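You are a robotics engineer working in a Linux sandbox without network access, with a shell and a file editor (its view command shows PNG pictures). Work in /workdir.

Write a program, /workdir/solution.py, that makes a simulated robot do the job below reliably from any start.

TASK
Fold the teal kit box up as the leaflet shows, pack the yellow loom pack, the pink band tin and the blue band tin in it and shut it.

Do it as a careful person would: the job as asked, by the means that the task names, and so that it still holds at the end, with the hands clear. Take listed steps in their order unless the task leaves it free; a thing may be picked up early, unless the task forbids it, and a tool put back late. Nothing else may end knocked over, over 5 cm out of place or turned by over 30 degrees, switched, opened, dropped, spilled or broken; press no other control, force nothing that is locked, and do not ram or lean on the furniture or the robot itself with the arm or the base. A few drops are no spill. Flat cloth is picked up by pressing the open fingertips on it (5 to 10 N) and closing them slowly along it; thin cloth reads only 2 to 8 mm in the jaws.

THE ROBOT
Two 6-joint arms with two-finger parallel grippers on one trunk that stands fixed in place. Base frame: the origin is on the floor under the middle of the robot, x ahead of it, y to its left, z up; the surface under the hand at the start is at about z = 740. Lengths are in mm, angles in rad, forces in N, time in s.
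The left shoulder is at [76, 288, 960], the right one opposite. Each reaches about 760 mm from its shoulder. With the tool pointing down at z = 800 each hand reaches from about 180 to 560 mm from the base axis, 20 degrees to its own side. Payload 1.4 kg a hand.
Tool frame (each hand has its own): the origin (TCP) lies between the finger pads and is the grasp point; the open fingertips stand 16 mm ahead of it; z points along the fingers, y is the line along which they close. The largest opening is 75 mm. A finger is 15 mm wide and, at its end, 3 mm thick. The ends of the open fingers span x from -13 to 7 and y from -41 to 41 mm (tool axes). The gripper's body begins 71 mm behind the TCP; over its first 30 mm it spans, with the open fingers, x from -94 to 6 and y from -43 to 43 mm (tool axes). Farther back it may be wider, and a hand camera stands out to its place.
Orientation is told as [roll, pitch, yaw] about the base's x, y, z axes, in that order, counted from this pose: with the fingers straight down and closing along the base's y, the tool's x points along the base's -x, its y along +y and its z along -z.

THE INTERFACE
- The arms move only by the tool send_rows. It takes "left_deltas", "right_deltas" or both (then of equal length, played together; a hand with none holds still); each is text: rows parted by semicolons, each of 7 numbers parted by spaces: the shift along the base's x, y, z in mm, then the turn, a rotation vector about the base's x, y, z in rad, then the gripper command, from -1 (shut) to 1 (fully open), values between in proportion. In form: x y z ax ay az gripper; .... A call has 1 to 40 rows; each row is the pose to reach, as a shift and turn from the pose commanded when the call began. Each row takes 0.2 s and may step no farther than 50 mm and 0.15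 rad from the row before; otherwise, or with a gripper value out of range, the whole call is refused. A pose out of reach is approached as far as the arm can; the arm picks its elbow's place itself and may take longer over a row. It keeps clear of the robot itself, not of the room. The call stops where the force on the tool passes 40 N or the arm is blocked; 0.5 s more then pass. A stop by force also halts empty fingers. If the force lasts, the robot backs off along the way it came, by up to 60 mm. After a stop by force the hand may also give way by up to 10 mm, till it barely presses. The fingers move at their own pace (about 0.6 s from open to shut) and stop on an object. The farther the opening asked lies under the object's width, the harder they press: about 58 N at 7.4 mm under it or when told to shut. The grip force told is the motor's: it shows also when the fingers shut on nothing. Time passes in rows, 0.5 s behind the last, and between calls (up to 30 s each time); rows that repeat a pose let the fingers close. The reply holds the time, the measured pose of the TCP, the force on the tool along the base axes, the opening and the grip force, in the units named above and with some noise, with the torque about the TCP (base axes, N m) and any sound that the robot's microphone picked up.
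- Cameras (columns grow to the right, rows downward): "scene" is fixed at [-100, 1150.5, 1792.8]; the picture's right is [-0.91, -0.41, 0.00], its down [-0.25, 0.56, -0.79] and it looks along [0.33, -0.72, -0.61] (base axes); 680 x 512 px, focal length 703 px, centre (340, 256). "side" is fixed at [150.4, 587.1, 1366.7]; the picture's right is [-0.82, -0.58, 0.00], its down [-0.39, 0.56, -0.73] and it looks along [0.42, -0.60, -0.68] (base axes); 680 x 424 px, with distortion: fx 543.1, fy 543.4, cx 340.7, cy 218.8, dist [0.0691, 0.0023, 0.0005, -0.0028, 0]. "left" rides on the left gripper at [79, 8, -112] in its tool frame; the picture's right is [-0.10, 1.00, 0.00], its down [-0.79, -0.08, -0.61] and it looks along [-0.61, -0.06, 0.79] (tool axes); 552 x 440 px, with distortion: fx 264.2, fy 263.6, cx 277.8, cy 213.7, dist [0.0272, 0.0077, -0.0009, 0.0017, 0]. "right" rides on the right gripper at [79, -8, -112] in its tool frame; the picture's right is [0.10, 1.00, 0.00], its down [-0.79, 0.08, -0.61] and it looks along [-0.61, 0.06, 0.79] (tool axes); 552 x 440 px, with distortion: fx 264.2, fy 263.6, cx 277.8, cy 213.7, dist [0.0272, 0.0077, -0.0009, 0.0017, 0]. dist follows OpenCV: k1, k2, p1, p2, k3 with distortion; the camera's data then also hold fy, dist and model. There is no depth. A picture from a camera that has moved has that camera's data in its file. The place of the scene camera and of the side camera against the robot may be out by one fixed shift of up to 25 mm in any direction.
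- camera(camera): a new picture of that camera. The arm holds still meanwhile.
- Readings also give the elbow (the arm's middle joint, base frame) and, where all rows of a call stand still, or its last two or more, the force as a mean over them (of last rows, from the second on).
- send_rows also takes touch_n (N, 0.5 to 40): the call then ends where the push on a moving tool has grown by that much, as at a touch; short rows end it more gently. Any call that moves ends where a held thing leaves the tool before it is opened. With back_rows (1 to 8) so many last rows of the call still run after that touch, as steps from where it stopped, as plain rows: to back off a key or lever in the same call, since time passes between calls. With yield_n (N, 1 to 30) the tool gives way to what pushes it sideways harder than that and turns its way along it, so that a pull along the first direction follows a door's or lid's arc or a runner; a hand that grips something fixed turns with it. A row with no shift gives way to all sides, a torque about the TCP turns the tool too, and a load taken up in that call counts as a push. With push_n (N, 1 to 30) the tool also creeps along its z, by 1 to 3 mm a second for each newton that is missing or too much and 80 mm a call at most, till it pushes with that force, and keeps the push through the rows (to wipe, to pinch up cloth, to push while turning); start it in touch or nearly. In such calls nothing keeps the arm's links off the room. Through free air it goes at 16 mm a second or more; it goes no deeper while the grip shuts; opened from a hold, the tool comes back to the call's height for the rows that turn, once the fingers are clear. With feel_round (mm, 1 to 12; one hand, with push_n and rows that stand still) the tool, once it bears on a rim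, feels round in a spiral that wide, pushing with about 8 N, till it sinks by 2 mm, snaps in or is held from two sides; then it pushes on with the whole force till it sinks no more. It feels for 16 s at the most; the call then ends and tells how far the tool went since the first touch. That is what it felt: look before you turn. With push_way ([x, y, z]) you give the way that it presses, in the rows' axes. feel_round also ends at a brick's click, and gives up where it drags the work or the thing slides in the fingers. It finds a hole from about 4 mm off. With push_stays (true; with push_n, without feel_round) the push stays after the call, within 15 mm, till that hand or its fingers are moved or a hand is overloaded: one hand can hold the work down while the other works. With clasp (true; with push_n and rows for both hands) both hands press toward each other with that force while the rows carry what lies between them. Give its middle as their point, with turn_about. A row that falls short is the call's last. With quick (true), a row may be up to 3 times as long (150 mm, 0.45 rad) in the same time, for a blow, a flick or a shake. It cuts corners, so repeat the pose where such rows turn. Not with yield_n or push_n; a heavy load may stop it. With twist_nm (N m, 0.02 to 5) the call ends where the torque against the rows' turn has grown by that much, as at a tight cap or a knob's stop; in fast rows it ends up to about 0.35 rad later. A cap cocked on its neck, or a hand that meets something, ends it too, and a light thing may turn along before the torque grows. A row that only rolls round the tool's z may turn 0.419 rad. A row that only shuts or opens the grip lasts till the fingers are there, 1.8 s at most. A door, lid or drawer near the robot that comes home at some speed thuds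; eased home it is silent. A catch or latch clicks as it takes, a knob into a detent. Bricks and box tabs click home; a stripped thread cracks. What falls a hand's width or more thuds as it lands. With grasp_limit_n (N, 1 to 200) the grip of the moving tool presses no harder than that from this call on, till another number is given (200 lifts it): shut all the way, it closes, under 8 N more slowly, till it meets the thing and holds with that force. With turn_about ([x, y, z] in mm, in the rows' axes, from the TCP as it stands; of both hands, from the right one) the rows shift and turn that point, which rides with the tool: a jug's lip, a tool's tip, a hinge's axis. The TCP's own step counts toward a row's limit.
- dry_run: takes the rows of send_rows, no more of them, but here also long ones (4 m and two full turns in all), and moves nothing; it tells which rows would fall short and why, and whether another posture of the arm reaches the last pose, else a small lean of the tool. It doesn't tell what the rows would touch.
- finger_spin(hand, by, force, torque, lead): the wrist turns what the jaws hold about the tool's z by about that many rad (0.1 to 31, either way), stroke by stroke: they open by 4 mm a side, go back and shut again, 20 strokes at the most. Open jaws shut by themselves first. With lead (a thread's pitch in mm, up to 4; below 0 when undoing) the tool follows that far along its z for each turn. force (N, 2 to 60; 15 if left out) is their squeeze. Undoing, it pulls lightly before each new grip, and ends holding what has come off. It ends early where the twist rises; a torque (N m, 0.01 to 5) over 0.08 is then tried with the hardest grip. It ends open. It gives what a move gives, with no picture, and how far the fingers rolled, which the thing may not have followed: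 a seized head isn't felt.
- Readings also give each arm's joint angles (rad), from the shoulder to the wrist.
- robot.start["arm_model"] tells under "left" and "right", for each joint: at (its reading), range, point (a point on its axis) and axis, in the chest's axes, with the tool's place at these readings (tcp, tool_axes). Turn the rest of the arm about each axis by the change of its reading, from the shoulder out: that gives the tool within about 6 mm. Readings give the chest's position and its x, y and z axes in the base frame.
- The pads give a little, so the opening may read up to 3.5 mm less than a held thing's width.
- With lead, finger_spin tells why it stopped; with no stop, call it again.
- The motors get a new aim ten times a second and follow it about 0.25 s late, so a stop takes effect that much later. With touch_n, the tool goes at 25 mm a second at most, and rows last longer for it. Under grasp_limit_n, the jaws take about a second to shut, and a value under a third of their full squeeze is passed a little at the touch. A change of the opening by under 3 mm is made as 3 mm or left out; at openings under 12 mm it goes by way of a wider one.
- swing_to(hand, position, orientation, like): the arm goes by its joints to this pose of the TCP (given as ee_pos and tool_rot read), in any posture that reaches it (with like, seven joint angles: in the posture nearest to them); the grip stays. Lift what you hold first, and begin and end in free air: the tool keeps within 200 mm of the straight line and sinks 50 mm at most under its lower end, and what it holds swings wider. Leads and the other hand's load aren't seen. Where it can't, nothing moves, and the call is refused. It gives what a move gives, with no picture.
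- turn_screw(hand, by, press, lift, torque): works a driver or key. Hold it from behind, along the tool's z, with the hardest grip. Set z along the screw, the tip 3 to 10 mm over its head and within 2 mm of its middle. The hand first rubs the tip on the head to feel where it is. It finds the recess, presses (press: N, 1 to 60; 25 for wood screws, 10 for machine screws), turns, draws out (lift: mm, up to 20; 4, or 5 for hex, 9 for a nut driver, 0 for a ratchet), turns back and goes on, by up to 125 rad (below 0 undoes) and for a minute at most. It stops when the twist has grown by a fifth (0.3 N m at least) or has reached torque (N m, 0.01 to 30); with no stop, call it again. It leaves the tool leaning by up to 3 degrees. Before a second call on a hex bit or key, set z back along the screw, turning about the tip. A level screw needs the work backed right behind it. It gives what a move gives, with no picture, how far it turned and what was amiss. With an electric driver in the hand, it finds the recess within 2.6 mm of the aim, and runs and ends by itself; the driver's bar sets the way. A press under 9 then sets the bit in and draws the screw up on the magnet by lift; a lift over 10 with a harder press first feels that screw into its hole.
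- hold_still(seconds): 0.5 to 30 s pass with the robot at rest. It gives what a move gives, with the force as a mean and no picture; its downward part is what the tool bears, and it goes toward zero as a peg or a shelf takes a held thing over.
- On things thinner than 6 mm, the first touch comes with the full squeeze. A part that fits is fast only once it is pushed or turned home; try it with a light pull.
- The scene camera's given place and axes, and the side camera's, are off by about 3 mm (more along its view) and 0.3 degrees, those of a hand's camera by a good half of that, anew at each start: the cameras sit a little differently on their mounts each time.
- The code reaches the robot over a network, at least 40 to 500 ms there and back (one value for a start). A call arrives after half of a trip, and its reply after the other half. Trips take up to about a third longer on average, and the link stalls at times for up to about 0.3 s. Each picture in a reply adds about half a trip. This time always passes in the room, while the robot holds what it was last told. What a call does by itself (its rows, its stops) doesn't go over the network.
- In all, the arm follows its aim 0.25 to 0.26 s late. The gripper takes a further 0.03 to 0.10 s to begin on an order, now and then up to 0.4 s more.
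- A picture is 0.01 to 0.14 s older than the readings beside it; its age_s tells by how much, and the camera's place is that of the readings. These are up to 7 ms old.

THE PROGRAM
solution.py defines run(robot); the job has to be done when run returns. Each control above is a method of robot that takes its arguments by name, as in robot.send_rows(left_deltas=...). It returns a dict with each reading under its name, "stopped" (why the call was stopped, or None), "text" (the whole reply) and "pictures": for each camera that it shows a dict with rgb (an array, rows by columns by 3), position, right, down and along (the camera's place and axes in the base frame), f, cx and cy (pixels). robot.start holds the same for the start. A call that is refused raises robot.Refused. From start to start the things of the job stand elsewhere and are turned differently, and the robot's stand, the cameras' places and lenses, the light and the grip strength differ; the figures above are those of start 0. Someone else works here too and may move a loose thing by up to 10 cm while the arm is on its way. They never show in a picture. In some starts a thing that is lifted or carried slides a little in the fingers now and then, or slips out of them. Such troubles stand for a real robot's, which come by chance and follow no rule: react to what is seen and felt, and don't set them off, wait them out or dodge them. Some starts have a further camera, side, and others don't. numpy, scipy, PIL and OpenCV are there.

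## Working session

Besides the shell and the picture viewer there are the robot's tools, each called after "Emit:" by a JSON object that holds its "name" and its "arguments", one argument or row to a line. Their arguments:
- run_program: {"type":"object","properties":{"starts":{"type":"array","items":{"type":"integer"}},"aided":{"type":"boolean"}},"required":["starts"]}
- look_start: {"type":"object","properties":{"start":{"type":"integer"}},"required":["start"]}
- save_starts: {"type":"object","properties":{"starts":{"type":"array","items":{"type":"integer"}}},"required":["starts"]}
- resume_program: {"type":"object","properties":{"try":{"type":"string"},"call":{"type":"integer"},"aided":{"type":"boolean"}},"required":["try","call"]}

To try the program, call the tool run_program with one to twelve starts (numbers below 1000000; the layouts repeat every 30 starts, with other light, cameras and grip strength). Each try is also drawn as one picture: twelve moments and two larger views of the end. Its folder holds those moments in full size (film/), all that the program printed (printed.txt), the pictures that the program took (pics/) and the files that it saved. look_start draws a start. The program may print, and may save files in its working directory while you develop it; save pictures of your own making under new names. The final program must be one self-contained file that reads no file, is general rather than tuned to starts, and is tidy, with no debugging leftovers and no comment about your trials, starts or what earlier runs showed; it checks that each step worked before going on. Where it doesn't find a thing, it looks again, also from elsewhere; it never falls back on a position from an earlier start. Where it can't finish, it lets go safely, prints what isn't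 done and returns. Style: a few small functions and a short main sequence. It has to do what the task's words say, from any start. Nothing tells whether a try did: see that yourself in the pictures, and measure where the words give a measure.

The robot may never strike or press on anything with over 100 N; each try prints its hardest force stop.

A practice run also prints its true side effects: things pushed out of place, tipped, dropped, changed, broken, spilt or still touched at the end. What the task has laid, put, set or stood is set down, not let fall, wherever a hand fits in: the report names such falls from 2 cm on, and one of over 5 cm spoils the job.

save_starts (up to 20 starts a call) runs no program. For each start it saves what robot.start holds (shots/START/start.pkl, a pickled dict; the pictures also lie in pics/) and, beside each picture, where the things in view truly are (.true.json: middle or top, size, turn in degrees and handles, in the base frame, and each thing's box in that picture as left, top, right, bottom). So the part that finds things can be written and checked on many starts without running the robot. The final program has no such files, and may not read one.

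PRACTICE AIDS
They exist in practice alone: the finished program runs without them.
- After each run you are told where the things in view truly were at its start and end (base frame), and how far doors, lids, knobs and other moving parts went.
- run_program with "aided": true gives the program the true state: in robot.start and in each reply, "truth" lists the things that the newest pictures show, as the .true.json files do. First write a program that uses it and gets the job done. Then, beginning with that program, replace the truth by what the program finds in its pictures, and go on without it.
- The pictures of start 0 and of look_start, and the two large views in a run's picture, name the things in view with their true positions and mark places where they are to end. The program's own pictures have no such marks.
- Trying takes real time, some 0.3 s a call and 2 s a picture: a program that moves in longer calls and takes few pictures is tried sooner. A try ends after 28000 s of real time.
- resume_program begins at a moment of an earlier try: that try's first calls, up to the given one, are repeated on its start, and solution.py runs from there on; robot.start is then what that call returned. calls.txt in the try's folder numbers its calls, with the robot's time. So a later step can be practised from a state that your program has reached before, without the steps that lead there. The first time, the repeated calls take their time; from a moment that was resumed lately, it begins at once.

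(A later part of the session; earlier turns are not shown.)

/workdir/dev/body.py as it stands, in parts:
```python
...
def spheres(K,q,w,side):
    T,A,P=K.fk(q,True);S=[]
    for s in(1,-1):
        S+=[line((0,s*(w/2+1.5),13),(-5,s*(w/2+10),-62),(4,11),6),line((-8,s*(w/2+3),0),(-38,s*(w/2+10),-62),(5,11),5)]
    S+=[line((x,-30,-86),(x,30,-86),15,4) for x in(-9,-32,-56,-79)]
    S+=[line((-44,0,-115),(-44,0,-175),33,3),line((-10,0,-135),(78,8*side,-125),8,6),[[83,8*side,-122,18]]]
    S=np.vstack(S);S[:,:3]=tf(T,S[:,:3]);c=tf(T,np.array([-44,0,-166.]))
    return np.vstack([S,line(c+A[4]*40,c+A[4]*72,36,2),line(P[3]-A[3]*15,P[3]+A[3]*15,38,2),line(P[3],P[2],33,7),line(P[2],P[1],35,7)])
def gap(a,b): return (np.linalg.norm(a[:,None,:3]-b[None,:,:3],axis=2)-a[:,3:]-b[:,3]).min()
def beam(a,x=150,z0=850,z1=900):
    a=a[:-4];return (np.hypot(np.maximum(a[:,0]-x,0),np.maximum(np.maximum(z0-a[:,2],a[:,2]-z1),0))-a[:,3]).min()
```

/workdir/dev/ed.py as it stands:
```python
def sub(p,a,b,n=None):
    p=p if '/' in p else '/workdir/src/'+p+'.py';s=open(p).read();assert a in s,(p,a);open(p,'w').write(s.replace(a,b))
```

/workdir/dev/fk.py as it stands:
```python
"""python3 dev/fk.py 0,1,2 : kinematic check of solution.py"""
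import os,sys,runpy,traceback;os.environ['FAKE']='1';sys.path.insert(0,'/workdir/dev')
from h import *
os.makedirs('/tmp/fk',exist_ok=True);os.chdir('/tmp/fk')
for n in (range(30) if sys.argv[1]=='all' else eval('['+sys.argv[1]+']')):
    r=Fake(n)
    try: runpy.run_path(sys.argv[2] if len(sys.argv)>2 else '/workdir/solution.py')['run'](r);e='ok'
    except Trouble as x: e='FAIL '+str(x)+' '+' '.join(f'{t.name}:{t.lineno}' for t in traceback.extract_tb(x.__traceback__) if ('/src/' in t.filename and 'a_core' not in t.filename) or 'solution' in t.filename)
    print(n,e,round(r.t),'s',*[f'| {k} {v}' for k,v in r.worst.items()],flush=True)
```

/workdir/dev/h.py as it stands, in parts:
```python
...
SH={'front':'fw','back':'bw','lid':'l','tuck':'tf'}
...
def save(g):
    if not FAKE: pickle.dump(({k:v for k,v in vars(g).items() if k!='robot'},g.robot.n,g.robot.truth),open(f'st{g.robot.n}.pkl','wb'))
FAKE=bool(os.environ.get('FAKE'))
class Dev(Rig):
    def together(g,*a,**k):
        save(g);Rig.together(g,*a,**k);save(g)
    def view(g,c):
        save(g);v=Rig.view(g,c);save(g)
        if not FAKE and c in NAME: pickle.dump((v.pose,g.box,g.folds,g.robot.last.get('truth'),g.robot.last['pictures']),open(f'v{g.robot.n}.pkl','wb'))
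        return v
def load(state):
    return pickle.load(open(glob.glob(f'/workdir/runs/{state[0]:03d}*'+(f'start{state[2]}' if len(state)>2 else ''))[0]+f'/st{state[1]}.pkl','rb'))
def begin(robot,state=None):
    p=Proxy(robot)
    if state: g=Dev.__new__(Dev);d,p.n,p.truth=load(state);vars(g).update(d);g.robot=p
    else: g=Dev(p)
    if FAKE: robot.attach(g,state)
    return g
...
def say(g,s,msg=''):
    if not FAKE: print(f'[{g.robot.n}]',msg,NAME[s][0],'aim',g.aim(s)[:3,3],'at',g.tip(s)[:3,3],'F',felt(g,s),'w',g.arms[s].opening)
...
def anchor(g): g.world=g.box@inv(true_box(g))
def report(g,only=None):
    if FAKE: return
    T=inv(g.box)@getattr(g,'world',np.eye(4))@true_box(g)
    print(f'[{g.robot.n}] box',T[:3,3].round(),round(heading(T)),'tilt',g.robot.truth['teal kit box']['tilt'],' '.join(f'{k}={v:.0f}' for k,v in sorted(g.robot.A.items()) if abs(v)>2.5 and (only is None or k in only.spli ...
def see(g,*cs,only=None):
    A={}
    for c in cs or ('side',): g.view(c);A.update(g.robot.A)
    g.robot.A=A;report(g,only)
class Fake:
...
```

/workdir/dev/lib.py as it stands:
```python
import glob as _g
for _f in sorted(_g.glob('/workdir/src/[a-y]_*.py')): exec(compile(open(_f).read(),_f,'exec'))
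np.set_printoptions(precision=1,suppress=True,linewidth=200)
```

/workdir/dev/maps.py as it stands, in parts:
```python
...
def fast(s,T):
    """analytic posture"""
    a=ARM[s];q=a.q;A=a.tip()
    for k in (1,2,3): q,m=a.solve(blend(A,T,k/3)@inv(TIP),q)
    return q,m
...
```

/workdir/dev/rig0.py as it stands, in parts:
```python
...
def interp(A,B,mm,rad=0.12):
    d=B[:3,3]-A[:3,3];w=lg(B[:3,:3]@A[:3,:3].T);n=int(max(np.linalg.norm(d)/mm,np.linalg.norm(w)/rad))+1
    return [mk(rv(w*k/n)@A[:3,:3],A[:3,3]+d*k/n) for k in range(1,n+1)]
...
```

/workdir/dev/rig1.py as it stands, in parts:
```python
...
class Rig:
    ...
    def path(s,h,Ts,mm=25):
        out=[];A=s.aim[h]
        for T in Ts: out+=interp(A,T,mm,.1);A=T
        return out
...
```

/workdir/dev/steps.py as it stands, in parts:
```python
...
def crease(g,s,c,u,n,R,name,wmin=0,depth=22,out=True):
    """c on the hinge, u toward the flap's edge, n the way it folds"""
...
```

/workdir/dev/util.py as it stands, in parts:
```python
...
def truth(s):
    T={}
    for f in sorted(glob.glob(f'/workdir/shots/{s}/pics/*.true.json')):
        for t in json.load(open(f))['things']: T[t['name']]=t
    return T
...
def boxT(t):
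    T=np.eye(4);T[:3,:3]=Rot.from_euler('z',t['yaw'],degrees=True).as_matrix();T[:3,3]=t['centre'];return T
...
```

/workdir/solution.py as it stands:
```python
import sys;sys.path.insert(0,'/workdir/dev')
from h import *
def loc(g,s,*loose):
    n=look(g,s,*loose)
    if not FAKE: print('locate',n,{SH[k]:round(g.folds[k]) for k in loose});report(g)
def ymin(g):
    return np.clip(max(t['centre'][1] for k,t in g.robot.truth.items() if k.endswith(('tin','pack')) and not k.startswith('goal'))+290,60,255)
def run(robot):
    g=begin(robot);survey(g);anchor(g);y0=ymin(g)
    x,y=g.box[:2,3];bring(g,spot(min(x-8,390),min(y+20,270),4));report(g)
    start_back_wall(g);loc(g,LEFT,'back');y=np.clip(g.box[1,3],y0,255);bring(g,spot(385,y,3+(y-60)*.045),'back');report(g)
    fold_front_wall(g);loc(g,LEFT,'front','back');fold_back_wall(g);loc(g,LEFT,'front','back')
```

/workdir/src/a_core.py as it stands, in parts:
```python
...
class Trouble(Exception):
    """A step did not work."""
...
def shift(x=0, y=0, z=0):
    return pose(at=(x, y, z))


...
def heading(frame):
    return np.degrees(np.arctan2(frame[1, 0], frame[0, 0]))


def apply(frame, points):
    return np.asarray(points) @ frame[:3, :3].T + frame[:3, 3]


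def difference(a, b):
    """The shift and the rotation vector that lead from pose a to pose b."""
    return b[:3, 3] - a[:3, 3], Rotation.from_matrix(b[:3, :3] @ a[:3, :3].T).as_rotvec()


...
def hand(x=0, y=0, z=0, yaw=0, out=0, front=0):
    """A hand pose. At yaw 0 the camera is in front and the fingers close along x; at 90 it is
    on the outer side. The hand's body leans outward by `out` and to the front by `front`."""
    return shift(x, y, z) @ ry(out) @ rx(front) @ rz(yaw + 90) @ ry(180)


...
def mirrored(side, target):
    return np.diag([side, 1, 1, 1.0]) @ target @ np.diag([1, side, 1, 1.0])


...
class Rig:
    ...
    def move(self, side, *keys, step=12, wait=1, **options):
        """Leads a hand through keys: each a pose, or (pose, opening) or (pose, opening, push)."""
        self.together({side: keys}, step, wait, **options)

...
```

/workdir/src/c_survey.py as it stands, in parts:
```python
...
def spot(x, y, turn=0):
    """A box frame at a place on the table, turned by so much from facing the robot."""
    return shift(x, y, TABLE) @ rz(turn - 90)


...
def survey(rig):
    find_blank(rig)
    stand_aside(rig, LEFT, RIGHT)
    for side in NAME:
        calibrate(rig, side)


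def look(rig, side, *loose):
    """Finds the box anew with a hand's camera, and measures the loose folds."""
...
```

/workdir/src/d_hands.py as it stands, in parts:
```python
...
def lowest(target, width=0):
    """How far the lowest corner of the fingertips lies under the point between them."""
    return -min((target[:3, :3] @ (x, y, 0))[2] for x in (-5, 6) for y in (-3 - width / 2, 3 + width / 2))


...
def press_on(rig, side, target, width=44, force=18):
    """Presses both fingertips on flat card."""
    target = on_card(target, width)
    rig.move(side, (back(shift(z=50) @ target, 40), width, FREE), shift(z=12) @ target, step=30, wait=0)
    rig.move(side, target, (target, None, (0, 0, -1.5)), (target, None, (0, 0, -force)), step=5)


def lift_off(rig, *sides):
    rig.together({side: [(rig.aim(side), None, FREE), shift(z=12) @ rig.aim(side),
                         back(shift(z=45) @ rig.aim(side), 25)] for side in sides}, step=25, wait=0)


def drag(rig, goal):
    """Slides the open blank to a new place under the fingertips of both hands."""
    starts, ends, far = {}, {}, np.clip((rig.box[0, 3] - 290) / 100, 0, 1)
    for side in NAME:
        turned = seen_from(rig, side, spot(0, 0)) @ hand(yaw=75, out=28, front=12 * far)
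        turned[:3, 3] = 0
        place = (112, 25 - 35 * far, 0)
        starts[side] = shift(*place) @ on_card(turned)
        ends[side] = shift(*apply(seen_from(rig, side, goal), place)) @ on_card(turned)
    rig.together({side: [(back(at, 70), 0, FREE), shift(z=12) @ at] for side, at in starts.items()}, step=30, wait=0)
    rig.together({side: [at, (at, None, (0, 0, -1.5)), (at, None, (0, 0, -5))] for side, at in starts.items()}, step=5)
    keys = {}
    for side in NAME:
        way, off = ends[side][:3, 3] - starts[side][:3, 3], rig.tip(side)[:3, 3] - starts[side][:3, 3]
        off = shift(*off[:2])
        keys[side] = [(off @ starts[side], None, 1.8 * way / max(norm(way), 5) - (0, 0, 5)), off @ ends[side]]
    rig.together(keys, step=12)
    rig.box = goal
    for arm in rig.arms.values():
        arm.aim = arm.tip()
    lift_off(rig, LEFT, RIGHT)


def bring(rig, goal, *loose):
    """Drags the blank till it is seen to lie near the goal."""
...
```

```bash
cd /workdir && sed -n 36,59p dev/steps_old.py; sed -n 93,116p dev/steps_old.py; for r in 027 028 029 030 031; do echo "== $r"; grep -v '^import\|^from' runs/$r*/solution.py; grep -a "bw" runs/$r*/printed.txt | cut -c1-200 | head -9; done
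```

```text
def edge(g,h,p,n,w=75):
    """p(u,z): pose with the pad u outside the edge and z over the table; n: outward way"""
    F=lambda f,z:np.r_[-f*np.array(n,float),z]
    g.go(h,p(8,70),g=grip(w),mm=35)
    for k in range(2):
        g.go(h,p(6,8),F=[0,0,0])
        if k==0: g.say(h)
        g.land(h,p(0,-1)[2,3],[0,0,-1.5]);z=g.aim[h][2,3]-p(0,0)[2,3]
        g.go(h,p(0,z),F=F(4,-1.5),mm=3,hold=1);g.say(h,f'edge z{z:.1f}');g.go(h,F=F(4,0),hold=0)
        if k==0: g.go(h,p(-.5,z+8),F=F(4,.3),mm=5,hold=0);g.go(h,p(11,z+8),F=[0,0,0],hold=0)
    g.go(h,p(-.5,z+9),F=F(4,.3),mm=6,hold=0)
    return z
def rx(a): return mk(rv([np.radians(a),0,0]),[0,0,0])
def back(g,s=-1,pitch=10,top=170,psi=55):
    h=HN[s];R=P(0,0,0,0,pitch,s*3);p=lambda u,z:sh(s*(118.5+u),160,z+6*np.sin(np.radians(pitch)))@R@sh(0,s*37.5)
    z=edge(g,h,p,(s,0))
    g.go(h,*[p(41*np.cos(a)-41,z+41*np.sin(a)) for a in(.5,.8,1.05)],F=[-s,0,0],mm=8);g.see(h)
    g.go(h,p(-5,20),F=[0,0,0],mm=8);G=P(s*77.2,160,12,0,pitch,0);g.go(h,G);g.go(h,g=-1,hold=3);g.say(h,'wing');g.see(h)
    def at(th):
        ps=psi*np.sin(min(th,170)/170*np.pi/2);t=np.radians(th);return sh(0,51+50*np.cos(t),.75+50*np.sin(t))@rx(ps)@sh(0,-101,-.75)@G
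    g.go(h,*[at(t) for t in range(15,91,15)],mm=10);g.say(h,'up');g.see('scene')
    g.go(h,*[at(t) for t in np.linspace(105,top,6)],mm=10);g.say(h,'over');g.see('scene',h)
    end=lambda th,ps:sh(0,51+50*np.cos(np.radians(th)),.75+50*np.sin(np.radians(th)))@rx(ps)@sh(0,-101,-.75)@G
    g.go(h,*[end(th,ps) for th,ps in zip(np.linspace(top,92,6),np.linspace(psi,40,6))],mm=10);g.go(h,g=0,hold=2);g.go(h,g.aim[h]@sh(0,0,-60));g.see('scene',h)
def lift_edge(g,h,s,x,y,L,w=55,pitch=8,f=3.5,top=80,N=2):
    """friction lift of a flap whose edge is at s*x, hinge L further in"""
    R=P(0,0,0,0,pitch,s*3);z0=low(R);p=lambda u,z,w=w:sh(s*(x+u),y,z+z0)@R@sh(0,s*w/2);F=lambda f,z:[-s*f,0,z]
    keys(g,h,[(p(9,50),w,O)],30,0);keys(g,h,[p(8,8)],12,0)
    for i in range(N):
        g.play({h:[p(7,4),p(7,0),p(7,-2),p(7,-2)]},forces={h:[F(0,0),F(0,-1),F(0,-1.5)]});z=g.now(h)[2,3]-p(0,0)[2,3]
        g.play({h:[p(4,z),p(0,z),p(0,z),p(0,z),p(0,z),p(-1,z+10)]},forces={h:[F(1,-1),F(2,-1),F(2.5,-1),F(2.5,-1),F(f,-.5),F(f,0)]})
        if i<N-1: keys(g,h,[(p(10,z+10),None,O)],6,0)
    print('table z',round(z,1))
    keys(g,h,[(p(L*np.cos(a)-L,z+L*np.sin(a)),None,F(f*np.cos(a)**3,0)) for a in np.radians(np.arange(25,top+1,14))],12)
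    return p,z
def lift_edge(g,h,name,s,x,y,L,w=55,pitch=8,f=3.2):
    R=P(0,0,0,0,pitch,s*3);z0=low(R);p=lambda u,z,w=w:sh(s*(x+u),y,z+z0)@R@sh(0,s*w/2);F=lambda f,z:[-s*f,0,z]
    arc=lambda z,dz:p(np.sqrt(L*L-dz*dz)-L,z+dz);fake=getattr(type(g.robot),'fake',0)
    keys(g,h,[(p(10,50),w,O)],30,0);a=0;out=[]
    for i in range(5):
        g.play({h:[p(10,12),p(8,4),p(7,0),p(7,-2),p(7,-2)]},forces={h:[F(0,0),F(0,0),F(0,-1),F(0,-1.5)]});z=g.now(h)[2,3]-p(0,0)[2,3]
        g.play({h:[p(4,z),p(0,z),p(0,z),p(0,z),p(0,z),arc(z,8),arc(z,15),arc(z,21)]},forces={h:[F(1,-1),F(2,-1),F(2.5,-1),F(2.5,-1),F(f,-.5),F(f,0)]})
        if a>5 or fake and i: break
        g.snap(h);out.append(g.A.get(name))
        keys(g,h,[(p(10,z+21),None,O)],6,0);g.snap(h);a=g.A.get(name) or 0;out.append(a)
    keys(g,h,[arc(z,27),(arc(z,32),None,F(2,0)),(p(-L+12,z+34),None,O),(p(-L+5,z+30),None,O)],7,0);g.snap(h)
    print(name,round(z,1),out,g.A.get(name))
    return p,z
== 027
def run(robot):
    g=Rig(robot,(23,74));h='left';fake=getattr(type(robot),'fake',0)
    keys(g,h,[(P(-110,60,90,0,10),55,O)],30,0)
    p,z=lift_edge(g,h,'left back ear',-1,129.8,70,46.5)
    G=P(-81,76,z+18,0,8,0)
    keys(g,h,[p(-42,z+20),(sh(-4)@G,6),(G,0),G,G],8);g.say(h,'pinch');g.see(h)
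    unhold(g,1);g.see('scene')
    Gl=inv(Wb(0))@G
    keys(g,h,[Wb(t)@Gl for t in(10,20,30,40)],8);g.say(h,'up');g.see('scene',h)
[108] box [1.6 3.2 4. ] [0. 0. 0.] tilt 3 {'lbe': 91.1, 'bw': 37.0, 'llw': 1.3, 'l': -1.8, 'fw': 3.1, 'tf': -0.9}
== 028
def run(robot):
    g=Rig(robot,(27,108));h='left';fake=getattr(type(robot),'fake',0)
    G=P(-81,76,19.6,0,8,0);Gl=inv(Wb(0))@G
    keys(g,h,[Wb(t)@Gl for t in(30,20)],8)
    hold(g,1,30,-80,pitch=45);g.see('scene')
    tilt=lambda a:sh(0,-51,.75)@rx(a)@sh(0,51,-.75)
    keys(g,h,[tilt(a)@Wb(20-a*.35)@Gl for a in(10,20,30,40,50)],10);g.say(h,'tilt');g.see('scene',h)
    keys(g,h,[tilt(a)@Wb(20-a*.35)@Gl for a in(40,30,22)],10)
    unhold(g,1)
    keys(g,h,[tilt(a)@Wb(t)@Gl for a,t in((12,25),(0,35),(0,48))],10);g.say(h,'up');g.see('scene',h)
    r='right';Gr=inv(Wb(90))@P(103,51,28,90,45,0)
    keys(g,r,[(Wb(55)@Gr@sh(0,0,-70),30)],30);g.see(r)
    keys(g,r,[Wb(50)@Gr@sh(0,0,-20),Wb(48)@Gr],12);g.see(r)
    keys(g,r,[(Wb(48)@Gr,0)],hold=3);g.say(r,'pinch');g.see(r,'scene')
[114] box [0.6 3.1 2. ] [0. 0. 1.] tilt 1 {'lbe': 90.1, 'fw': 1.2, 'bw': 18.6, 'llw': 1.3, 'l': -1.8}
[117] box [  1.1 -17.   42. ] [0. 0. 0.] tilt 54 {'lbe': 91.6, 'fw': 53.5, 'bw': -2.6, 'llw': 1.3, 'l': -1.8}
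[123] box [2.1 7.3 5. ] [0. 0. 0.] tilt 4 {'lbe': 91.0, 'bw': 44.9, 'llw': 1.3, 'l': -1.8, 'fw': 24.5, 'tf': -0.9}
[125] box [2.1 7.3 4. ] [0. 0. 0.] tilt 4 {'lbe': 91.0, 'bw': 44.9, 'llw': 1.3, 'l': -1.8}
[127] box [-0.7  6.   4. ] [0. 0. 0.] tilt 3 {'lbe': 91.8, 'bw': 45.3, 'llw': 1.3}
[130] box [-1.6  4.8  3. ] [0. 0. 0.] tilt 2 {'lbe': 91.8, 'rbe': 0.7, 'rlw': 1.7, 'bw': 45.9, 'llw': 1.2}
== 029
def run(robot):
    g=Rig(robot,(28,130));h='left';r='right';fake=getattr(type(robot),'fake',0)
    Gr=inv(Wb(90))@P(103,51,28,90,45,0)
    q=lambda x,z:Wb(48)@P(x-27.5,27,z,0,8,0)
    keys(g,h,[(q(-53.5,19),55),q(-85,19),q(-105,12),q(-115,4),q(-117,0)],10);g.see(h)
    keys(g,h,[q(-117,15),q(-125,50)],12);g.see(h)
    keys(g,h,[(lean(-1,-190,20,100,35,70),0)],30,0)
    keys(g,r,[sh(0,(t-48)/87*65)@Wb(t)@Gr for t in range(55,136,10)],12);g.say(r);g.see('scene')
    g.rebase(g.B@sh(0,65));g.see(h)
    c=lambda x,y,z:lean(-1,x,y,z,40,70)
    keys(g,h,[c(-60,30,70),c(-50,27,38),(c(-50,27,28),None,[0,0,-1])],12);g.see(h)
    keys(g,r,[(Wb(135)@Gr,20),Wb(135)@Gr@sh(0,0,-60)],12,0);g.see(r)
    keys(g,h,[c(-50,21,16),(c(-50,19,5),None,[0,0,-4])],5);g.say(h);g.see(r,'scene')
    keys(g,h,[(c(-50,22,17),None,O),c(-50,34,28),c(-50,48,32),c(-60,62,32)],6);g.see(r,'scene')
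    keys(g,h,[c(-100,70,70),c(-180,60,110)],20);g.see(h,'scene')
[132] box [-2.5  3.7  3. ] [0. 0. 0.] tilt 3 {'lbe': -2.7, 'rlw': 1.6, 'llw': 1.2, 'bw': 45.3}
[134] box [-2.5  3.7  3. ] [0. 0. 0.] tilt 3 {'rlw': 1.6, 'lbe': 14.9, 'bw': 45.3}
[137] box [-7.3 75.7  8. ] [ 0.  0. -1.] tilt 4 {'rbe': -3.8, 'row': 3.0, 'rwt': 1.4, 'rlw': -1.3, 'rfe': 1.1, 'bw': 133.8, 'llw': 1.2, 'l': -1.8}
[138] box [-7.3 10.7  8. ] [ 0.  0. -1.] tilt 4 {'rbe': -3.8, 'row': 3.0, 'rwt': 1.4, 'rlw': -1.3, 'rfe': 1.1, 'bw': 133.8, 'llw': 1.2, 'l': -1.8}
[140] box [-0.2 10.5  1. ] [0. 0. 2.] tilt 0 {'rbe': 1.6, 'row': -1.0, 'rwt': 1.3, 'llw': 1.4, 'rlw': 1.8, 'bw': 135.0, 'l': -1.3, 'rfe': 1.1}
[142] box [-0.5 12.5  1. ] [0. 0. 2.] tilt 0 {'llw': 1.4, 'lbe': -2.3, 'rlw': 1.5, 'rwt': 1.3, 'bw': 139.9, 'l': -1.3, 'rbe': -2.6, 'rfe': 1.1}
[145] box [ 19.  -47.6   1. ] [ 0.  0. 37.] tilt 0 {'bw': 90.7, 'rfe': 1.1, 'rwt': 1.3, 'lbe': 12.0, 'l': -0.9, 'rlw': 1.4, 'llw': 1.4}
[148] box [ 20.  -47.4   1. ] [ 0.  0. 37.] tilt 0 {'rfe': 1.1, 'rwt': 1.2, 'bw': 80.2, 'l': -1.0, 'llw': 1.4, 'rlw': 1.4, 'lbe': 12.0, 'tf': -0.9}
[151] box [ 20.  -47.4   1. ] [ 0.  0. 37.] tilt 0 {'rfe': 1.1, 'rwt': 1.2, 'rlw': 1.4, 'llw': 1.4, 'fw': 24.4, 'bw': 80.2, 'tf': -0.9, 'l': -1.0}
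== 030
def run(robot):
    g=Rig(robot,(29,138));h='left';r='right';fake=getattr(type(robot),'fake',0)
    Gr=inv(Wb(90))@P(103,51,28,90,45,0)
    keys(g,r,[(Wb(141)@Gr,None,[0,0,-2])],12);g.see('scene')
    keys(g,r,[sh(0,(t-141)/61*55)@rz((141-t)/61*7)@Wb(t)@Gr for t in range(130,79,-10)],12)
    keys(g,r,[(g.aim[r],25,O),g.aim[r]@sh(0,0,-70)],12,0);g.see('scene');g.rebase(g.B@sh(0,-55)@rz(7) if fake else None);print(g.B[:3,3],g.tb['yaw'])
    keys(g,r,[lean(1,150,-10,100,45,70)],30,0)
    hold(g,1,62,22,roll=12,yaw=75)
    front(g);ear(g,-1,-1);ear(g,-1,1)
[140] box [-7.4 11.7  9. ] [ 0.  0. -1.] tilt 5 {'rbe': -4.2, 'row': 3.3, 'rwt': 1.5, 'rlw': -1.1, 'rfe': 1.5, 'bw': 138.2, 'llw': 1.2, 'l': -1.1}
[151] box [0. 0. 1.] [0. 0. 0.] tilt 0 {'row': 0.9, 'rbe': 0.9, 'fw': 24.4, 'rwt': 1.3, 'bw': 70.5, 'rfe': 1.4, 'rlw': 1.4, 'l': -1.2}
[153] box [-2.  7.  1.] [ 0.  0. -5.] tilt 0 {'row': 0.7, 'rbe': 0.9, 'fw': 24.5, 'rwt': 1.3, 'bw': 69.5, 'rfe': 1.4, 'lbe': 15.4}
[156] box [-2.  7.  1.] [ 0.  0. -5.] tilt 0 {'row': 0.7, 'rbe': 0.9, 'rwt': 1.3, 'bw': 69.5, 'rfe': 1.4, 'fw': 24.5, 'rlw': 1.4, 'l': -1.3}
[159] box [-2.  7.  1.] [ 0.  0. -5.] tilt 0 {'lfe': -1.2, 'row': 0.7, 'rbe': 0.9, 'rwt': 1.3, 'bw': 69.5, 'rfe': 1.4, 'rlw': 1.4}
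[162] box [-2.  7.  1.] [ 0.  0. -5.] tilt 0 {'row': 0.7, 'rbe': 0.9, 'lfe': -1.0, 'fw': 18.1, 'rwt': 1.3, 'bw': 69.5, 'rfe': 1.4, 'rlw': 1.4}
[164] box [-2.  7.  1.] [ 0.  0. -5.] tilt 0 {'row': 0.7, 'rbe': 0.9, 'rwt': 1.3, 'lfe': -1.0, 'bw': 69.5, 'rfe': 1.4, 'rlw': 1.4}
[167] box [-2.  7.  1.] [ 0.  0. -5.] tilt 0 {'lbe': 3.7, 'row': 0.7, 'rbe': 0.9, 'rwt': 1.3, 'llw': 1.2, 'bw': 69.8, 'rfe': 1.3}
[170] box [1. 8. 1.] [ 0.  0. -6.] tilt 0 {'lbe': 26.5, 'row': 0.7, 'rbe': 0.9, 'rwt': 1.3, 'bw': 70.4, 'rfe': 1.3, 'llw': 1.2}
== 031
def run(robot):
    g=Rig(robot,(30,148));h='left';r='right';fake=getattr(type(robot),'fake',0)
    keys(g,r,[(g.aim[r],None,[0,0,-18])])
    front(g)
    if not fake: g.rebase()
    ear(g,-1,-1);ear(g,-1,1,70)
[152] box [0. 0. 1.] [0. 0. 0.] tilt 0 {'row': 0.9, 'fw': 24.4, 'rbe': 0.9, 'rwt': 1.3, 'bw': 70.5, 'rfe': 1.4, 'rlw': 1.4, 'l': -1.2}
[154] box [-1.  2.  1.] [ 0.  0. -2.] tilt 0 {'row': 0.8, 'fw': 36.4, 'rbe': 0.9, 'rwt': 1.3, 'bw': 70.3, 'rfe': 1.4, 'rlw': 1.4, 'l': -1.2}
[157] box [ 0. 30.  1.] [  0.   0. -17.] tilt 0 {'fw': 15.4, 'rbe': 0.9, 'rwt': 1.1, 'rfe': 1.3, 'bw': 67.8, 'rlw': 1.4, 'l': -1.7}
[160] box [ 0. 30.  1.] [  0.   0. -17.] tilt 0 {'rbe': 0.9, 'rwt': 1.1, 'rfe': 1.3, 'bw': 67.8, 'fw': 24.4, 'rlw': 1.4, 'l': -1.7}
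```

```bash
cd /workdir && cat > solution.py <<'E'
import sys;sys.path.insert(0,'/workdir/dev')
from h import *
def trial(rig,side,crease,length,turned,f=5,down=2,gap=8):
    out, up = crease[:3, 0], crease[:3, 2]
    grip = shift(z=lowest(turned)) @ turned @ shift(0, -27.5 * np.sign(turned[:3, 1] @ out))
    pad=lambda reach,height: shift(*apply(crease, (reach, 0, height))) @ grip
    felt=lambda: inv(crease[:3, :3]) @ (rig.tip(side)[:3, 3] - pad(0, 0)[:3, 3])
    def arc(angle, force, under=0):
        push = -force * (cos(angle) * out + sin(angle) * up) + angle / 60 * (cos(angle) * up - sin(angle) * out)
        return pad(edge - length + length * cos(angle), table + length * sin(angle) - under), None, push
    rig.move(side, (pad(length + 10, 12), 55, FREE), step=20, wait=0)
    rig.move(side, pad(length + gap+1, 1), (pad(length + gap, -1), None, -down * up), step=4)
    a=felt();table=a[2];tilt=np.degrees(difference(rig.aim(side),rig.tip(side))[1])
    rig.move(side, (pad(length, table), None, -2*out-down*up), step=4);b=felt()
    rig.move(side, (pad(length, table), None, -f * out - down * up), step=4);c=felt();edge=c[0];d=c*0
    if abs(edge-length)<8: rig.move(side, arc(0, f), arc(10, f), step=4);d=felt()
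    rig.move(side, (pad(length+3, 12), None, FREE), wait=0)
    return a[::2],b[::2],c[::2],d[::2],tilt
def run(robot):
    g=begin(robot,(73,133,14))
    for o,fr,f,dn in((4,4,5,2),(0,4,5,2),(4,7,5,2),(12,7,5,2),(12,4,4,4),(4,2,4,3),(6,5,3.5,3),(6,10,4,3)):
        print(o,fr,f,dn,*trial(g,LEFT,shift(60,-51)@rz(-90),50.2,hand(yaw=90,out=o,front=fr),f,dn))
    see(g,LEFT)
E
python3 dev/fk.py 14
```

```text
4 4 5 2 [58.2 -1. ] [50.2 -1. ] [50.2 -1. ] [49.5  7.7] [0. 0. 0.]
0 4 5 2 [58.2 -1. ] [50.2 -1. ] [50.2 -1. ] [49.5  7.7] [0. 0. 0.]
4 7 5 2 [58.2 -1. ] [50.2 -1. ] [50.2 -1. ] [49.5  7.7] [ 0. -0.  0.]
12 7 5 2 [58.2 -1. ] [50.2 -1. ] [50.2 -1. ] [49.5  7.7] [ 0. -0.  0.]
12 4 4 4 [58.2 -1. ] [50.2 -1. ] [50.2 -1. ] [49.5  7.7] [ 0.  0. -0.]
4 2 4 3 [58.2 -1. ] [50.2 -1. ] [50.2 -1. ] [49.5  7.7] [0. 0. 0.]
6 5 3.5 3 [58.2 -1. ] [50.2 -1. ] [50.2 -1. ] [49.5  7.7] [0. 0. 0.]
6 10 4 3 [58.2 -1. ] [50.2 -1. ] [50.2 -1. ] [49.5  7.7] [0. 0. 0.]
14 ok 67 s
```

Emit:
{"name": "resume_program", "arguments": {
  "try": "073_start14",
  "call": 133,
  "aided": true
}}

```text
start 14: the program ran to its end; ended at 206 s after 85 calls; force stops 0; side effects: kit box is still touched; picture: runs/074_start14/film.png
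truly, at the start (base frame, mm): teal kit box middle [350.0, 238.0, 741.0], turned -121.0 degrees; yellow loom pack middle [446.0, -214.0, 758.0], turned -146.0 degrees; teal kit box inside top [354.0, 236.0, 742.0], turned -121.0 degrees; pink band tin middle [362.0, -90.0, 757.0], turned -146.0 degrees; blue band tin middle [404.0, -152.0, 757.0], turned -146.0 degrees; teal kit box right outer wall middle [294.0, 142.0, 741.0], turned to -0.0 degrees (shut 90.0, open 0.0); teal kit box right wall top middle [280.0, 119.0, 741.0], turned to -0.0 degrees (shut 90.0, open 0.0); teal kit box right inner wall middle [266.0, 96.0, 741.0], turned to -0.0 degrees (shut 90.0, open 0.0); teal kit box right back ear middle [361.0, 109.0, 741.0], turned to 0.0 degrees (shut 90.0, open 0.0); teal kit box right front ear middle [233.0, 185.0, 741.0], turned to -0.0 degrees (shut 90.0, open 0.0); teal kit box back wall middle [416.0, 199.0, 741.0], turned to -0.0 degrees (shut 90.0, open 0.0); teal kit box front wall middle [285.0, 276.0, 741.0], turned to 0.0 degrees (shut 90.0, open 0.0); teal kit box right lid wing middle [433.0, 78.0, 741.0], turned to 0.0 degrees (shut 90.0, open 0.0); teal kit box lid middle [480.0, 161.0, 741.0], turned to -0.0 degrees (shut 90.0, open 0.0); teal kit box left outer wall middle [407.0, 333.0, 741.0], turned to -0.0 degrees (shut 90.0, open 0.0); teal kit box left back ear middle [468.0, 291.0, 741.0], turned to 0.0 degrees (shut 90.0, open 0.0)
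truly, at the end (base frame, mm): teal kit box middle [382.0, 257.0, 741.0], turned -87.0 degrees; yellow loom pack middle [446.0, -214.0, 758.0], turned -146.0 degrees; teal kit box inside top [386.0, 257.0, 742.0], turned -87.0 degrees; pink band tin middle [362.0, -90.0, 757.0], turned -146.0 degrees; blue band tin middle [404.0, -152.0, 757.0], turned -146.0 degrees; teal kit box right outer wall middle [388.0, 146.0, 741.0], turned to 0.0 degrees (shut 90.0, open 0.0); teal kit box right back ear middle [462.0, 155.0, 741.0], turned to 0.2 degrees (shut 90.0, open 0.0); teal kit box right wall top middle [390.0, 119.0, 741.0], turned to 0.2 degrees (shut 90.0, open 0.0); teal kit box left front ear middle [302.0, 358.0, 741.0], turned to 0.0 degrees (shut 90.0, open 0.0); teal kit box front wall middle [307.0, 253.0, 741.0], turned to 0.0 degrees (shut 90.0, open 0.0); teal kit box right inner wall middle [391.0, 92.0, 741.0], turned to -0.0 degrees (shut 90.0, open 0.0); teal kit box right front ear middle [314.0, 148.0, 741.0], turned to 0.1 degrees (shut 90.0, open 0.0); teal kit box back wall middle [458.0, 261.0, 741.0], turned to 0.0 degrees (shut 90.0, open 0.0); teal kit box left outer wall middle [376.0, 368.0, 741.0], turned to 0.0 degrees (shut 90.0, open 0.0); teal kit box left wall top middle [375.0, 395.0, 741.0], turned to 0.2 degrees (shut 90.0, open 0.0); teal kit box right lid wing middle [540.0, 169.0, 741.0], turned to 0.1 degrees (shut 90.0, open 0.0)
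truly, parts that move: teal kit box right outer wall turns from 90 (shut) to 0 (open) degrees: -0 at the start, -0 to 0.1 on the way, 0 at the end; teal kit box right wall top turns from 90 (shut) to 0 (open) degrees: -0 at the start, -0 to 0.2 on the way, 0.2 at the end; teal kit box right inner wall turns from 90 (shut) to 0 (open) degrees: -0 at the start, -0 to -0 on the way, -0 at the end; teal kit box right back ear turns from 90 (shut) to 0 (open) degrees: 0 at the start, 0 to 0.2 on the way, 0.2 at the end; teal kit box right front ear turns from 90 (shut) to 0 (open) degrees: -0 at the start, -0 to 0.1 on the way, 0.1 at the end; teal kit box back wall turns from 90 (shut) to 0 (open) degrees: -0 at the start, -0 to -0 on the way, 0 at the end; teal kit box front wall turns from 90 (shut) to 0 (open) degrees: 0 at the start, 0 to 1.3 on the way, 0 at the end; teal kit box right lid wing turns from 90 (shut) to 0 (open) degrees: 0 at the start, 0 to 0.1 on the way, 0.1 at the end
4 4 5 2 [62.2 -1.5] [57.2 -1.8] [47.8 -0.7] [ 7.2 18.2] [-0.6  0.  -0.4]
0 4 5 2 [60.9 -1.1] [55.6 -1.4] [42.1  0. ] [0. 0.] [-0.3 -0.1 -0.2]
4 7 5 2 [62.9 -1.8] [61.2 -2.7] [59.8 -2.4] [ 0. -0.] [-0.9 -0.   0.2]
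12 7 5 2 [62.3 -1.7] [46.1 -0.7] [41.5 -0. ] [ 0. -0.] [-0.9  0.1 -0. ]
12 4 4 4 [61.9 -1.8] [57.  -2.1] [56.2 -2.2] [22.7 14.3] [-0.7  0.1  0.1]
4 2 4 3 [60.9 -1.5] [59.5 -0.5] [38.3  1.8] [0. 0.] [-0.3 -0.2 -0.1]
6 5 3.5 3 [61.8 -1.7] [60.4 -2.7] [59.7 -2.5] [ 0. -0.] [-0.7  0.   0.2]
6 10 4 3 [63.1 -2.2] [61.6 -2.9] [60.7 -2.5] [ 0. -0.] [-0.7 -0.2 -0.1]
[218] box [-3.  7.  0.] -3 tilt 0
```

```bash
cd /workdir && cat > src/e_walls.py <<'E'


# ---------------------------------------------------------------- the front and back walls

def flip_ear(rig, y):
    """Raises a flat left ear by the grip of one finger pad on its edge, and ends astride it."""
    length, turned = 46.5, hand(out=4, front=6)

    def pad(reach, height):
        return shift(83.3 + reach, y, height + lowest(turned)) @ turned @ shift(0, 27.5)

    def felt():
        return (rig.tip(LEFT) - pad(0, 0))[[0, 2], 3]

    def arc(angle, force, under=0):
        push = (-force * cos(angle) - angle / 60 * sin(angle), 0, angle / 60 * cos(angle) - force * sin(angle))
        return pad(edge - length + length * cos(angle), table + length * sin(angle) - under), None, push

    rig.move(LEFT, (pad(length + 10, 50), 55, FREE), step=35, wait=0)
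    for _ in range(4):
        rig.move(LEFT, (pad(length + 10, 12), 55, FREE), step=20, wait=0)
        rig.move(LEFT, pad(length + 9, 1), (pad(length + 8, -1), None, (0, 0, -2)), step=4)
        table = felt()[1]
        rig.move(LEFT, (pad(length, table), None, (-2, 0, -2)), (pad(length, table), None, (-5, 0, -2)), step=4)
        edge = felt()[0]
        if abs(edge - length) < 10:
            rig.move(LEFT, arc(0, 5), arc(11, 5), step=4)
            if felt()[0] > edge - 7:
                rig.move(LEFT, arc(25, 4), arc(40, 3), arc(55, 2, 2), arc(70, 1, 8), step=7, wait=0)
                return
        rig.move(LEFT, (pad(length, 12), None, FREE), wait=0)
    raise Trouble("an ear did not come off the table")


def lift_by_ear(rig, way, front):
    """Takes the left ear of the back wall (way 1) or front wall (-1) and bends the wall up with it."""
    def pinch(angle, push=0):
        y, z = 51 + 27 * cos(angle) - 20 * sin(angle), 1 + 27 * sin(angle) + 20 * cos(angle)
        return hand(83.3, way * y, z, 0, 6, front + way * angle * 0.55), None, (0, -way * push * z / 33, push * (y - 51) / 33)

    flip_ear(rig, way * 70)
    rig.move(LEFT, (shift(-17) @ pinch(0)[0], None, FREE), (pinch(0)[0], 0), step=7, wait=4, grasp_limit_n=12)
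    if not 0.5 < rig.arms[LEFT].opening < 3:
        raise Trouble("the ear is not between the fingers")
    rig.move(LEFT, pinch(10, 1), pinch(30, 2), pinch(50, 3), pinch(68, 3.5), step=6, wait=2)
    rig.move(LEFT, pinch(42), (shift(14) @ pinch(42)[0], 50), shift(25, 0, 40) @ pinch(42)[0], wait=0, grasp_limit_n=200)


def finger(x, y, z, push=FREE):
    """The shut fingers, leaning far enough outward to keep the hand clear of the lid."""
    return hand(x, y, z, 0, *(np.interp(x, (70, 130, 180), leans) for leans in ((50, 48, 35), (5, 12, 20)))), 0, push


def start_back_wall(rig):
    """Bends the back wall half up, which lifts the lid clear of the leaflet."""
    press_on(rig, RIGHT, hand(35, -10, 0, 90, 38))
    lift_by_ear(rig, 1, np.interp(rig.box[0, 3], (270, 350), (-16, 4)))
    rig.move(LEFT, finger(165, 70, 55), finger(150, 84, 7), step=25, wait=0)
    rig.move(LEFT, finger(95, 86, 6), finger(72, 82, 12, (-0.5, -0.5, 0.5)), finger(70, 68, 24, (0, -1.5, 0.5)),
             finger(68, 57, 34, (0, -2, 0)), finger(68, 49, 38, (0, -2.5, 0)), step=8)
    rig.move(LEFT, finger(70, 70, 26), finger(80, 88, 12), finger(150, 88, 14), finger(180, 88, 50), step=15, wait=0)
    rig.folds.update({"back": 50, ("back ear", LEFT): 45})
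    lift_off(rig, RIGHT)


def fold_front_wall(rig):
    """Bends the front wall far enough over for it to spring back to upright."""
    def pad(angle, front, push, radius=38, under=-1):
        place = hand(54, -51 - radius * cos(angle), radius * sin(angle) - under, 90, 22, front)
        return place @ shift(0, -18), 36, push

    press_on(rig, RIGHT, hand(50, 22, 0, 90, 38), 36)
    lift_by_ear(rig, -1, 14)
    rig.move(LEFT, (shift(0, -8, 55) @ pad(20, 16, FREE, 58)[0], 36), pad(20, 16, FREE, 58, 12), step=20, wait=0)
    rig.move(LEFT, *[pad(angle, 16, (0, 1.5, 0), 47, 12) for angle in (30, 45, 60, 72)], pad(90, 12, (0, 2, 0)),
             pad(110, 12, (0, 2.5, -1)), pad(130, 8, (0, 2.5, -2.5)), pad(145, 8, (0, 2.5, -6)), pad(157, 8, (0, 2.5, -12)), step=7)
    rig.move(LEFT, pad(140, 8, (0, 1, -2)), pad(120, 8, FREE), pad(100, 10, FREE), pad(75, 12, FREE),
             shift(0, 0, 45) @ pad(70, 12, FREE)[0], step=12, wait=0)
    rig.folds["front"] = 87
    lift_off(rig, RIGHT)


def fold_back_wall(rig):
    """The same for the back wall, with a fingertip from behind; the lid goes over with it."""
    def behind(angle, push=FREE):
        return finger(66, 57 + 38 * cos(angle), 38 * sin(angle) + 3, push)

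    press_on(rig, RIGHT, hand(160, 0, 0, 90, 35))
    rig.move(LEFT, finger(175, 85, 60), finger(140, 88, 10), step=25, wait=0)
    rig.move(LEFT, finger(95, 86, 9), finger(72, 82, 15), finger(70, 68, 24, (0, -1, 0)), behind(90, (0, -1.5, 0)),
             behind(110, (0, -2.5, -1)), behind(130, (0, -2.5, -2.5)), behind(145, (0, -2.5, -6)),
             behind(157, (0, -2.5, -12)), step=8)
    rig.move(LEFT, behind(140, (0, -1, -2)), behind(120), behind(100), behind(75), finger(75, 85, 30), finger(150, 100, 40),
             step=12, wait=0)
    rig.folds.update({"back": 87, ("back ear", LEFT): 0})
    lift_off(rig, RIGHT)
E
python3 - <<'E'
import sys;sys.path.insert(0,'/workdir/dev')
from ed import sub
sub('d_hands','place = (112, 25 - 35 * far, 0)','place = (104 - 26 * side, 25 - 35 * far, 0)')
sub('/workdir/dev/h.py','''        save(g);Rig.together(g,*a,**k);save(g)
''','''        save(g);Rig.together(g,*a,**k);save(g)
        f=sys._getframe(1)
        while 'a_core' in f.f_code.co_filename: f=f.f_back
        if not FAKE and f.f_code.co_name in WATCH:
            for s in a[0]: say(g,s,f'{f.f_code.co_name}:{f.f_lineno}')
            if WATCH[f.f_code.co_name]: see(g,*[list(a[0])[0] if c=='own' else c for c in WATCH[f.f_code.co_name].split()])
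''')
sub('/workdir/dev/h.py','class Dev(Rig):','WATCH={}\nclass Dev(Rig):')
sub('/workdir/dev/h.py','''def see(g,*cs,only=None):
    A={}
''','''def see(g,*cs,only=None):
    A={}
    if FAKE: return
''')
E
cat > solution.py <<'E'
import sys;sys.path.insert(0,'/workdir/dev')
from h import *
def loc(g,s,*loose):
    n=look(g,s,*loose)
    if not FAKE: print('locate',n,{SH[k]:round(g.folds[k]) for k in loose});report(g)
def ymin(g):
    return np.clip(max(t['centre'][1] for k,t in g.robot.truth.items() if k.endswith(('tin','pack')) and not k.startswith('goal'))+290,60,255)
WATCH.update(lift_by_ear='own',start_back_wall='scene',fold_front_wall='scene',fold_back_wall='scene')
def run(robot):
    if FAKE:
        g=begin(robot);survey(g);anchor(g);x,y=g.box[:2,3];bring(g,spot(min(x-8,390),min(y+20,270),4));report(g)
    else: g=begin(robot,(73,76,14))
    y0=ymin(g)
    start_back_wall(g);loc(g,LEFT,'back');y=np.clip(g.box[1,3],y0,255);bring(g,spot(385,y,3+(y-60)*.045),'back');report(g)
    fold_front_wall(g);loc(g,LEFT,'front','back');fold_back_wall(g);loc(g,LEFT,'front','back')
E
python3 dev/fk.py 0,2,3,5,7,10,14,21 2>&1 | cut -c1-560
```

```text
0 ok 184 s | lift_by_ear:42l beam13 | lift_by_ear:45l beam28
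2 ok 185 s | lift_by_ear:45l beam31 | lift_by_ear:46l beam15 | start_back_wall:58l beam26 | lift_by_ear:42l beam16
3 ok 183 s | lift_by_ear:42l beam19
5 ok 173 s | lift_by_ear:42l beam23
7 FAIL the right hand cannot reach far enough run:14 bring:55 drag:42 107 s | lift_by_ear:45l beam21
10 ok 186 s | lift_by_ear:45l beam25 | lift_by_ear:46l beam12 | start_back_wall:58l beam23 | start_back_wall:59l beam33 | flip_ear:21l beam30 | flip_ear:22l beam30 | flip_ear:24l beam31 | flip_ear:27l beam32 | flip_ear:29l beam33 | lift_by_ear:42l beam10
14 ok 186 s | flip_ear:19l beam32 | flip_ear:21l beam28 | flip_ear:22l beam28 | flip_ear:24l beam29 | flip_ear:27l beam30 | flip_ear:29l beam30 | lift_by_ear:42l beam8 | lift_by_ear:45l beam23
21 FAIL the right hand cannot reach far enough run:15 fold_front_wall:72 press_on:17 114 s
```

```bash
cd /workdir && python3 - <<'E'
import sys;sys.path.insert(0,'/workdir/dev')
from h import *
for n in range(30):
    t=util.truth(n);B=util.boxT(t['teal kit box'])
    b=t.get('party goods board') or t['blue band tin']
    P=apply(util.boxT(b),[(x,y,0) for x in(-65,65) for y in(-120,120)])
    P=P[np.argsort(-P[:,1])][:2,:2].round()
    print(n,B[:2,3],round(heading(B)+90),'corners',P.tolist(),'items',[t[k]['centre'][:2] if k in t else None for k in('pink band tin','blue band tin','yellow loom pack')])
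E
```

```text
0 [397.  58.] 21 corners [[414.0, -62.0], [294.0, -113.0]] items [[371.0, -130.0], [401.0, -199.0], [430.0, -267.0]]
1 [444. 160.] -19 corners [[383.0, -119.0], [621.0, -148.0]] items [[419.0, -190.0], [494.0, -198.0], [568.0, -207.0]]
2 [277. 108.] -16 corners [[322.0, -160.0], [559.0, -198.0]] items [[356.0, -231.0], [430.0, -243.0], [504.0, -254.0]]
3 [405.  -4.] 19 corners [[467.0, -190.0], [352.0, -251.0]] items [[431.0, -260.0], [466.0, -326.0], [502.0, -392.0]]
4 [405.  92.] 30 corners [[464.0, -77.0], [590.0, -111.0]] items [[515.0, -137.0], [496.0, -210.0], [477.0, -282.0]]
5 [448. 177.] 11 corners [[582.0, -56.0], [704.0, -100.0]] items [[577.0, -261.0], [602.0, -191.0], [628.0, -120.0]]
6 [297.  91.] -10 corners [[292.0, -82.0], [172.0, -131.0]] items [[305.0, -287.0], [277.0, -218.0], [249.0, -148.0]]
7 [294. 234.] -7 corners [[387.0, -90.0], [294.0, -180.0]] items [[373.0, -166.0], [424.0, -221.0], [476.0, -275.0]]
8 [395. 168.] 19 corners [[417.0, -140.0], [350.0, -252.0]] items [[421.0, -220.0], [486.0, -258.0], [550.0, -297.0]]
9 [286. 107.] 15 corners [[259.0, -127.0], [387.0, -148.0]] items [[316.0, -181.0], [304.0, -256.0], [292.0, -330.0]]
10 [277. 181.] -3 corners [[318.0, -90.0], [255.0, -204.0]] items [[325.0, -169.0], [391.0, -205.0], [457.0, -241.0]]
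11 [436. 145.] 12 corners [[476.0, -24.0], [351.0, -60.0]] items [[467.0, -229.0], [447.0, -157.0], [426.0, -85.0]]
12 [381.  54.] 4 corners [[361.0, -120.0], [487.0, -154.0]] items [[373.0, -325.0], [393.0, -253.0], [412.0, -181.0]]
13 [280. 148.] -16 corners [[315.0, -89.0], [538.0, -179.0]] items [[333.0, -166.0], [402.0, -194.0], [472.0, -222.0]]
14 [350. 238.] -31 corners [[391.0, -16.0], [283.0, -89.0]] items [[362.0, -90.0], [404.0, -152.0], [446.0, -214.0]]
15 [307.  38.] -16 corners [[328.0, -180.0], [456.0, -207.0]] items [[352.0, -385.0], [367.0, -311.0], [382.0, -238.0]]
16 [335.  74.] 34 corners [[315.0, -149.0], [207.0, -222.0]] items [[370.0, -347.0], [328.0, -285.0], [287.0, -222.0]]
17 [348. 111.] 17 corners [[337.0, -172.0], [576.0, -193.0]] items [[526.0, -254.0], [451.0, -247.0], [376.0, -240.0]]
18 [318. 115.] -17 corners [[286.0, -157.0], [219.0, -269.0]] items [[291.0, -236.0], [355.0, -275.0], [420.0, -313.0]]
19 [334.  22.] -25 corners [[430.0, -225.0], [545.0, -286.0]] items [[467.0, -295.0], [431.0, -361.0], [396.0, -427.0]]
20 [298. 108.] 34 corners [[443.0, -92.0], [226.0, -194.0]] items [[294.0, -234.0], [362.0, -202.0], [430.0, -170.0]]
21 [343. 281.] -11 corners [[417.0, 37.0], [515.0, -48.0]] items [[338.0, -153.0], [387.0, -96.0], [436.0, -40.0]]
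22 [286. 155.] 11 corners [[384.0, -119.0], [508.0, -159.0]] items [[432.0, -181.0], [409.0, -253.0], [386.0, -324.0]]
23 [385. 123.] -20 corners [[579.0, -118.0], [345.0, -172.0]] items [[404.0, -224.0], [477.0, -208.0], [550.0, -191.0]]
24 [396. 155.] 17 corners [[413.0, -56.0], [285.0, -83.0]] items [[358.0, -114.0], [374.0, -187.0], [390.0, -260.0]]
25 [395. 170.] -33 corners [[479.0, -128.0], [569.0, -221.0]] items [[492.0, -206.0], [438.0, -258.0], [384.0, -311.0]]
26 [309. 174.] -23 corners [[405.0, -34.0], [277.0, -61.0]] items [[383.0, -238.0], [366.0, -165.0], [350.0, -91.0]]
27 [404. 126.] -2 corners [[366.0, -26.0], [490.0, -64.0]] items [[414.0, -88.0], [393.0, -160.0], [371.0, -232.0]]
28 [345.  31.] 34 corners [[535.0, -164.0], [303.0, -226.0]] items [[509.0, -238.0], [436.0, -258.0], [364.0, -278.0]]
29 [345.  20.] -9 corners [[394.0, -213.0], [484.0, -306.0]] items [[300.0, -395.0], [353.0, -343.0], [407.0, -291.0]]
```

```bash
cd /workdir && python3 - <<'E'
import sys;sys.path.insert(0,'/workdir/dev')
from ed import sub
sub('/workdir/dev/body.py','''    a=a[:-4];return (np.hypot(np.maximum(a[:,0]-x,0),np.maximum(np.maximum(z0-a[:,2],a[:,2]-z1),0))-a[:,3]).min()''',
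'''    a=a[:-4];d=np.hypot(np.maximum(a[:,0]-x,0),np.maximum(np.maximum(z0-a[:,2],a[:,2]-z1),0))-a[:,3];d[41:48]+=20
    if which: return d.min(),d.argmin()
    return d.min()''')
sub('/workdir/dev/body.py','z1=900):','z1=900,which=False):')
E
cat > /tmp/a.py <<'E'
import sys;sys.path.insert(0,'/workdir/dev')
from maps import *
for s,y,z,yaw,out,front,x in [(1,0,5,50,22,4,235),(1,0,5,90,20,0,210),(1,0,5,90,20,20,235),(1,0,20,0,0,31,320),(1,0,20,0,45,31,320),(1,0,10,0,22,45,325),(1,0,22,70,36,0,210),(-1,200,5,90,20,0,220),(-1,200,20,0,45,31,320),(-1,200,22,70,36,0,220),(1,0,5,0,0,0,205),(-1,200,5,0,0,0,205),(-1,200,60,0,0,0,205),(-1,200,20,0,6,14,295),(-1,200,20,0,6,4,295)]:
    q,m=fast(s,shift(x,y,740)@rz(-90)@mirrored(s,hand(0,0,z,yaw,out,front)));Sp=body.spheres(K[s],q,0,-s);d,i=body.beam(Sp,which=True);print(s,y,z,yaw,out,front,x,round(d),i,Sp[i],len(Sp))
E
python3 /tmp/a.py
```

```text
1 0 5 50 22 4 235 25 49 [210.7 -92.  902.7  36. ] 66
1 0 5 90 20 0 210 -7 49 [177.4 -81.2 909.1  36. ] 66
1 0 5 90 20 20 235 -36 49 [148.6 -77.3 889.5  36. ] 66
1 0 20 0 0 31 320 33 47 [177.6  -7.9 835.5  18. ] 66
1 0 20 0 45 31 320 29 51 [ 209.2 -153.   931.8   38. ] 66
1 0 10 0 22 45 325 11 49 [ 197.4 -102.7  848.6   36. ] 66
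1 0 22 70 36 0 210 2 49 [ 188.3 -123.6  897.1   36. ] 66
-1 200 5 90 20 0 220 25 34 [189.8 160.8 867.9  15. ] 66
-1 200 20 0 45 31 320 45 51 [219.  335.8 946.8  38. ] 66
-1 200 22 70 36 0 220 30 22 [194.7 244.9 855.5  15. ] 66
1 0 5 0 0 0 205 2 47 [121.8  -7.9 883.   18. ] 66
-1 200 5 0 0 0 205 2 47 [121.8 208.1 883.   18. ] 66
-1 200 60 0 0 0 205 40 47 [121.8 208.1 938.   18. ] 66
-1 200 20 0 6 14 295 33 47 [180.9 220.  872.4  18. ] 66
-1 200 20 0 6 4 295 54 47 [202.4 221.8 890.3  18. ] 66
```

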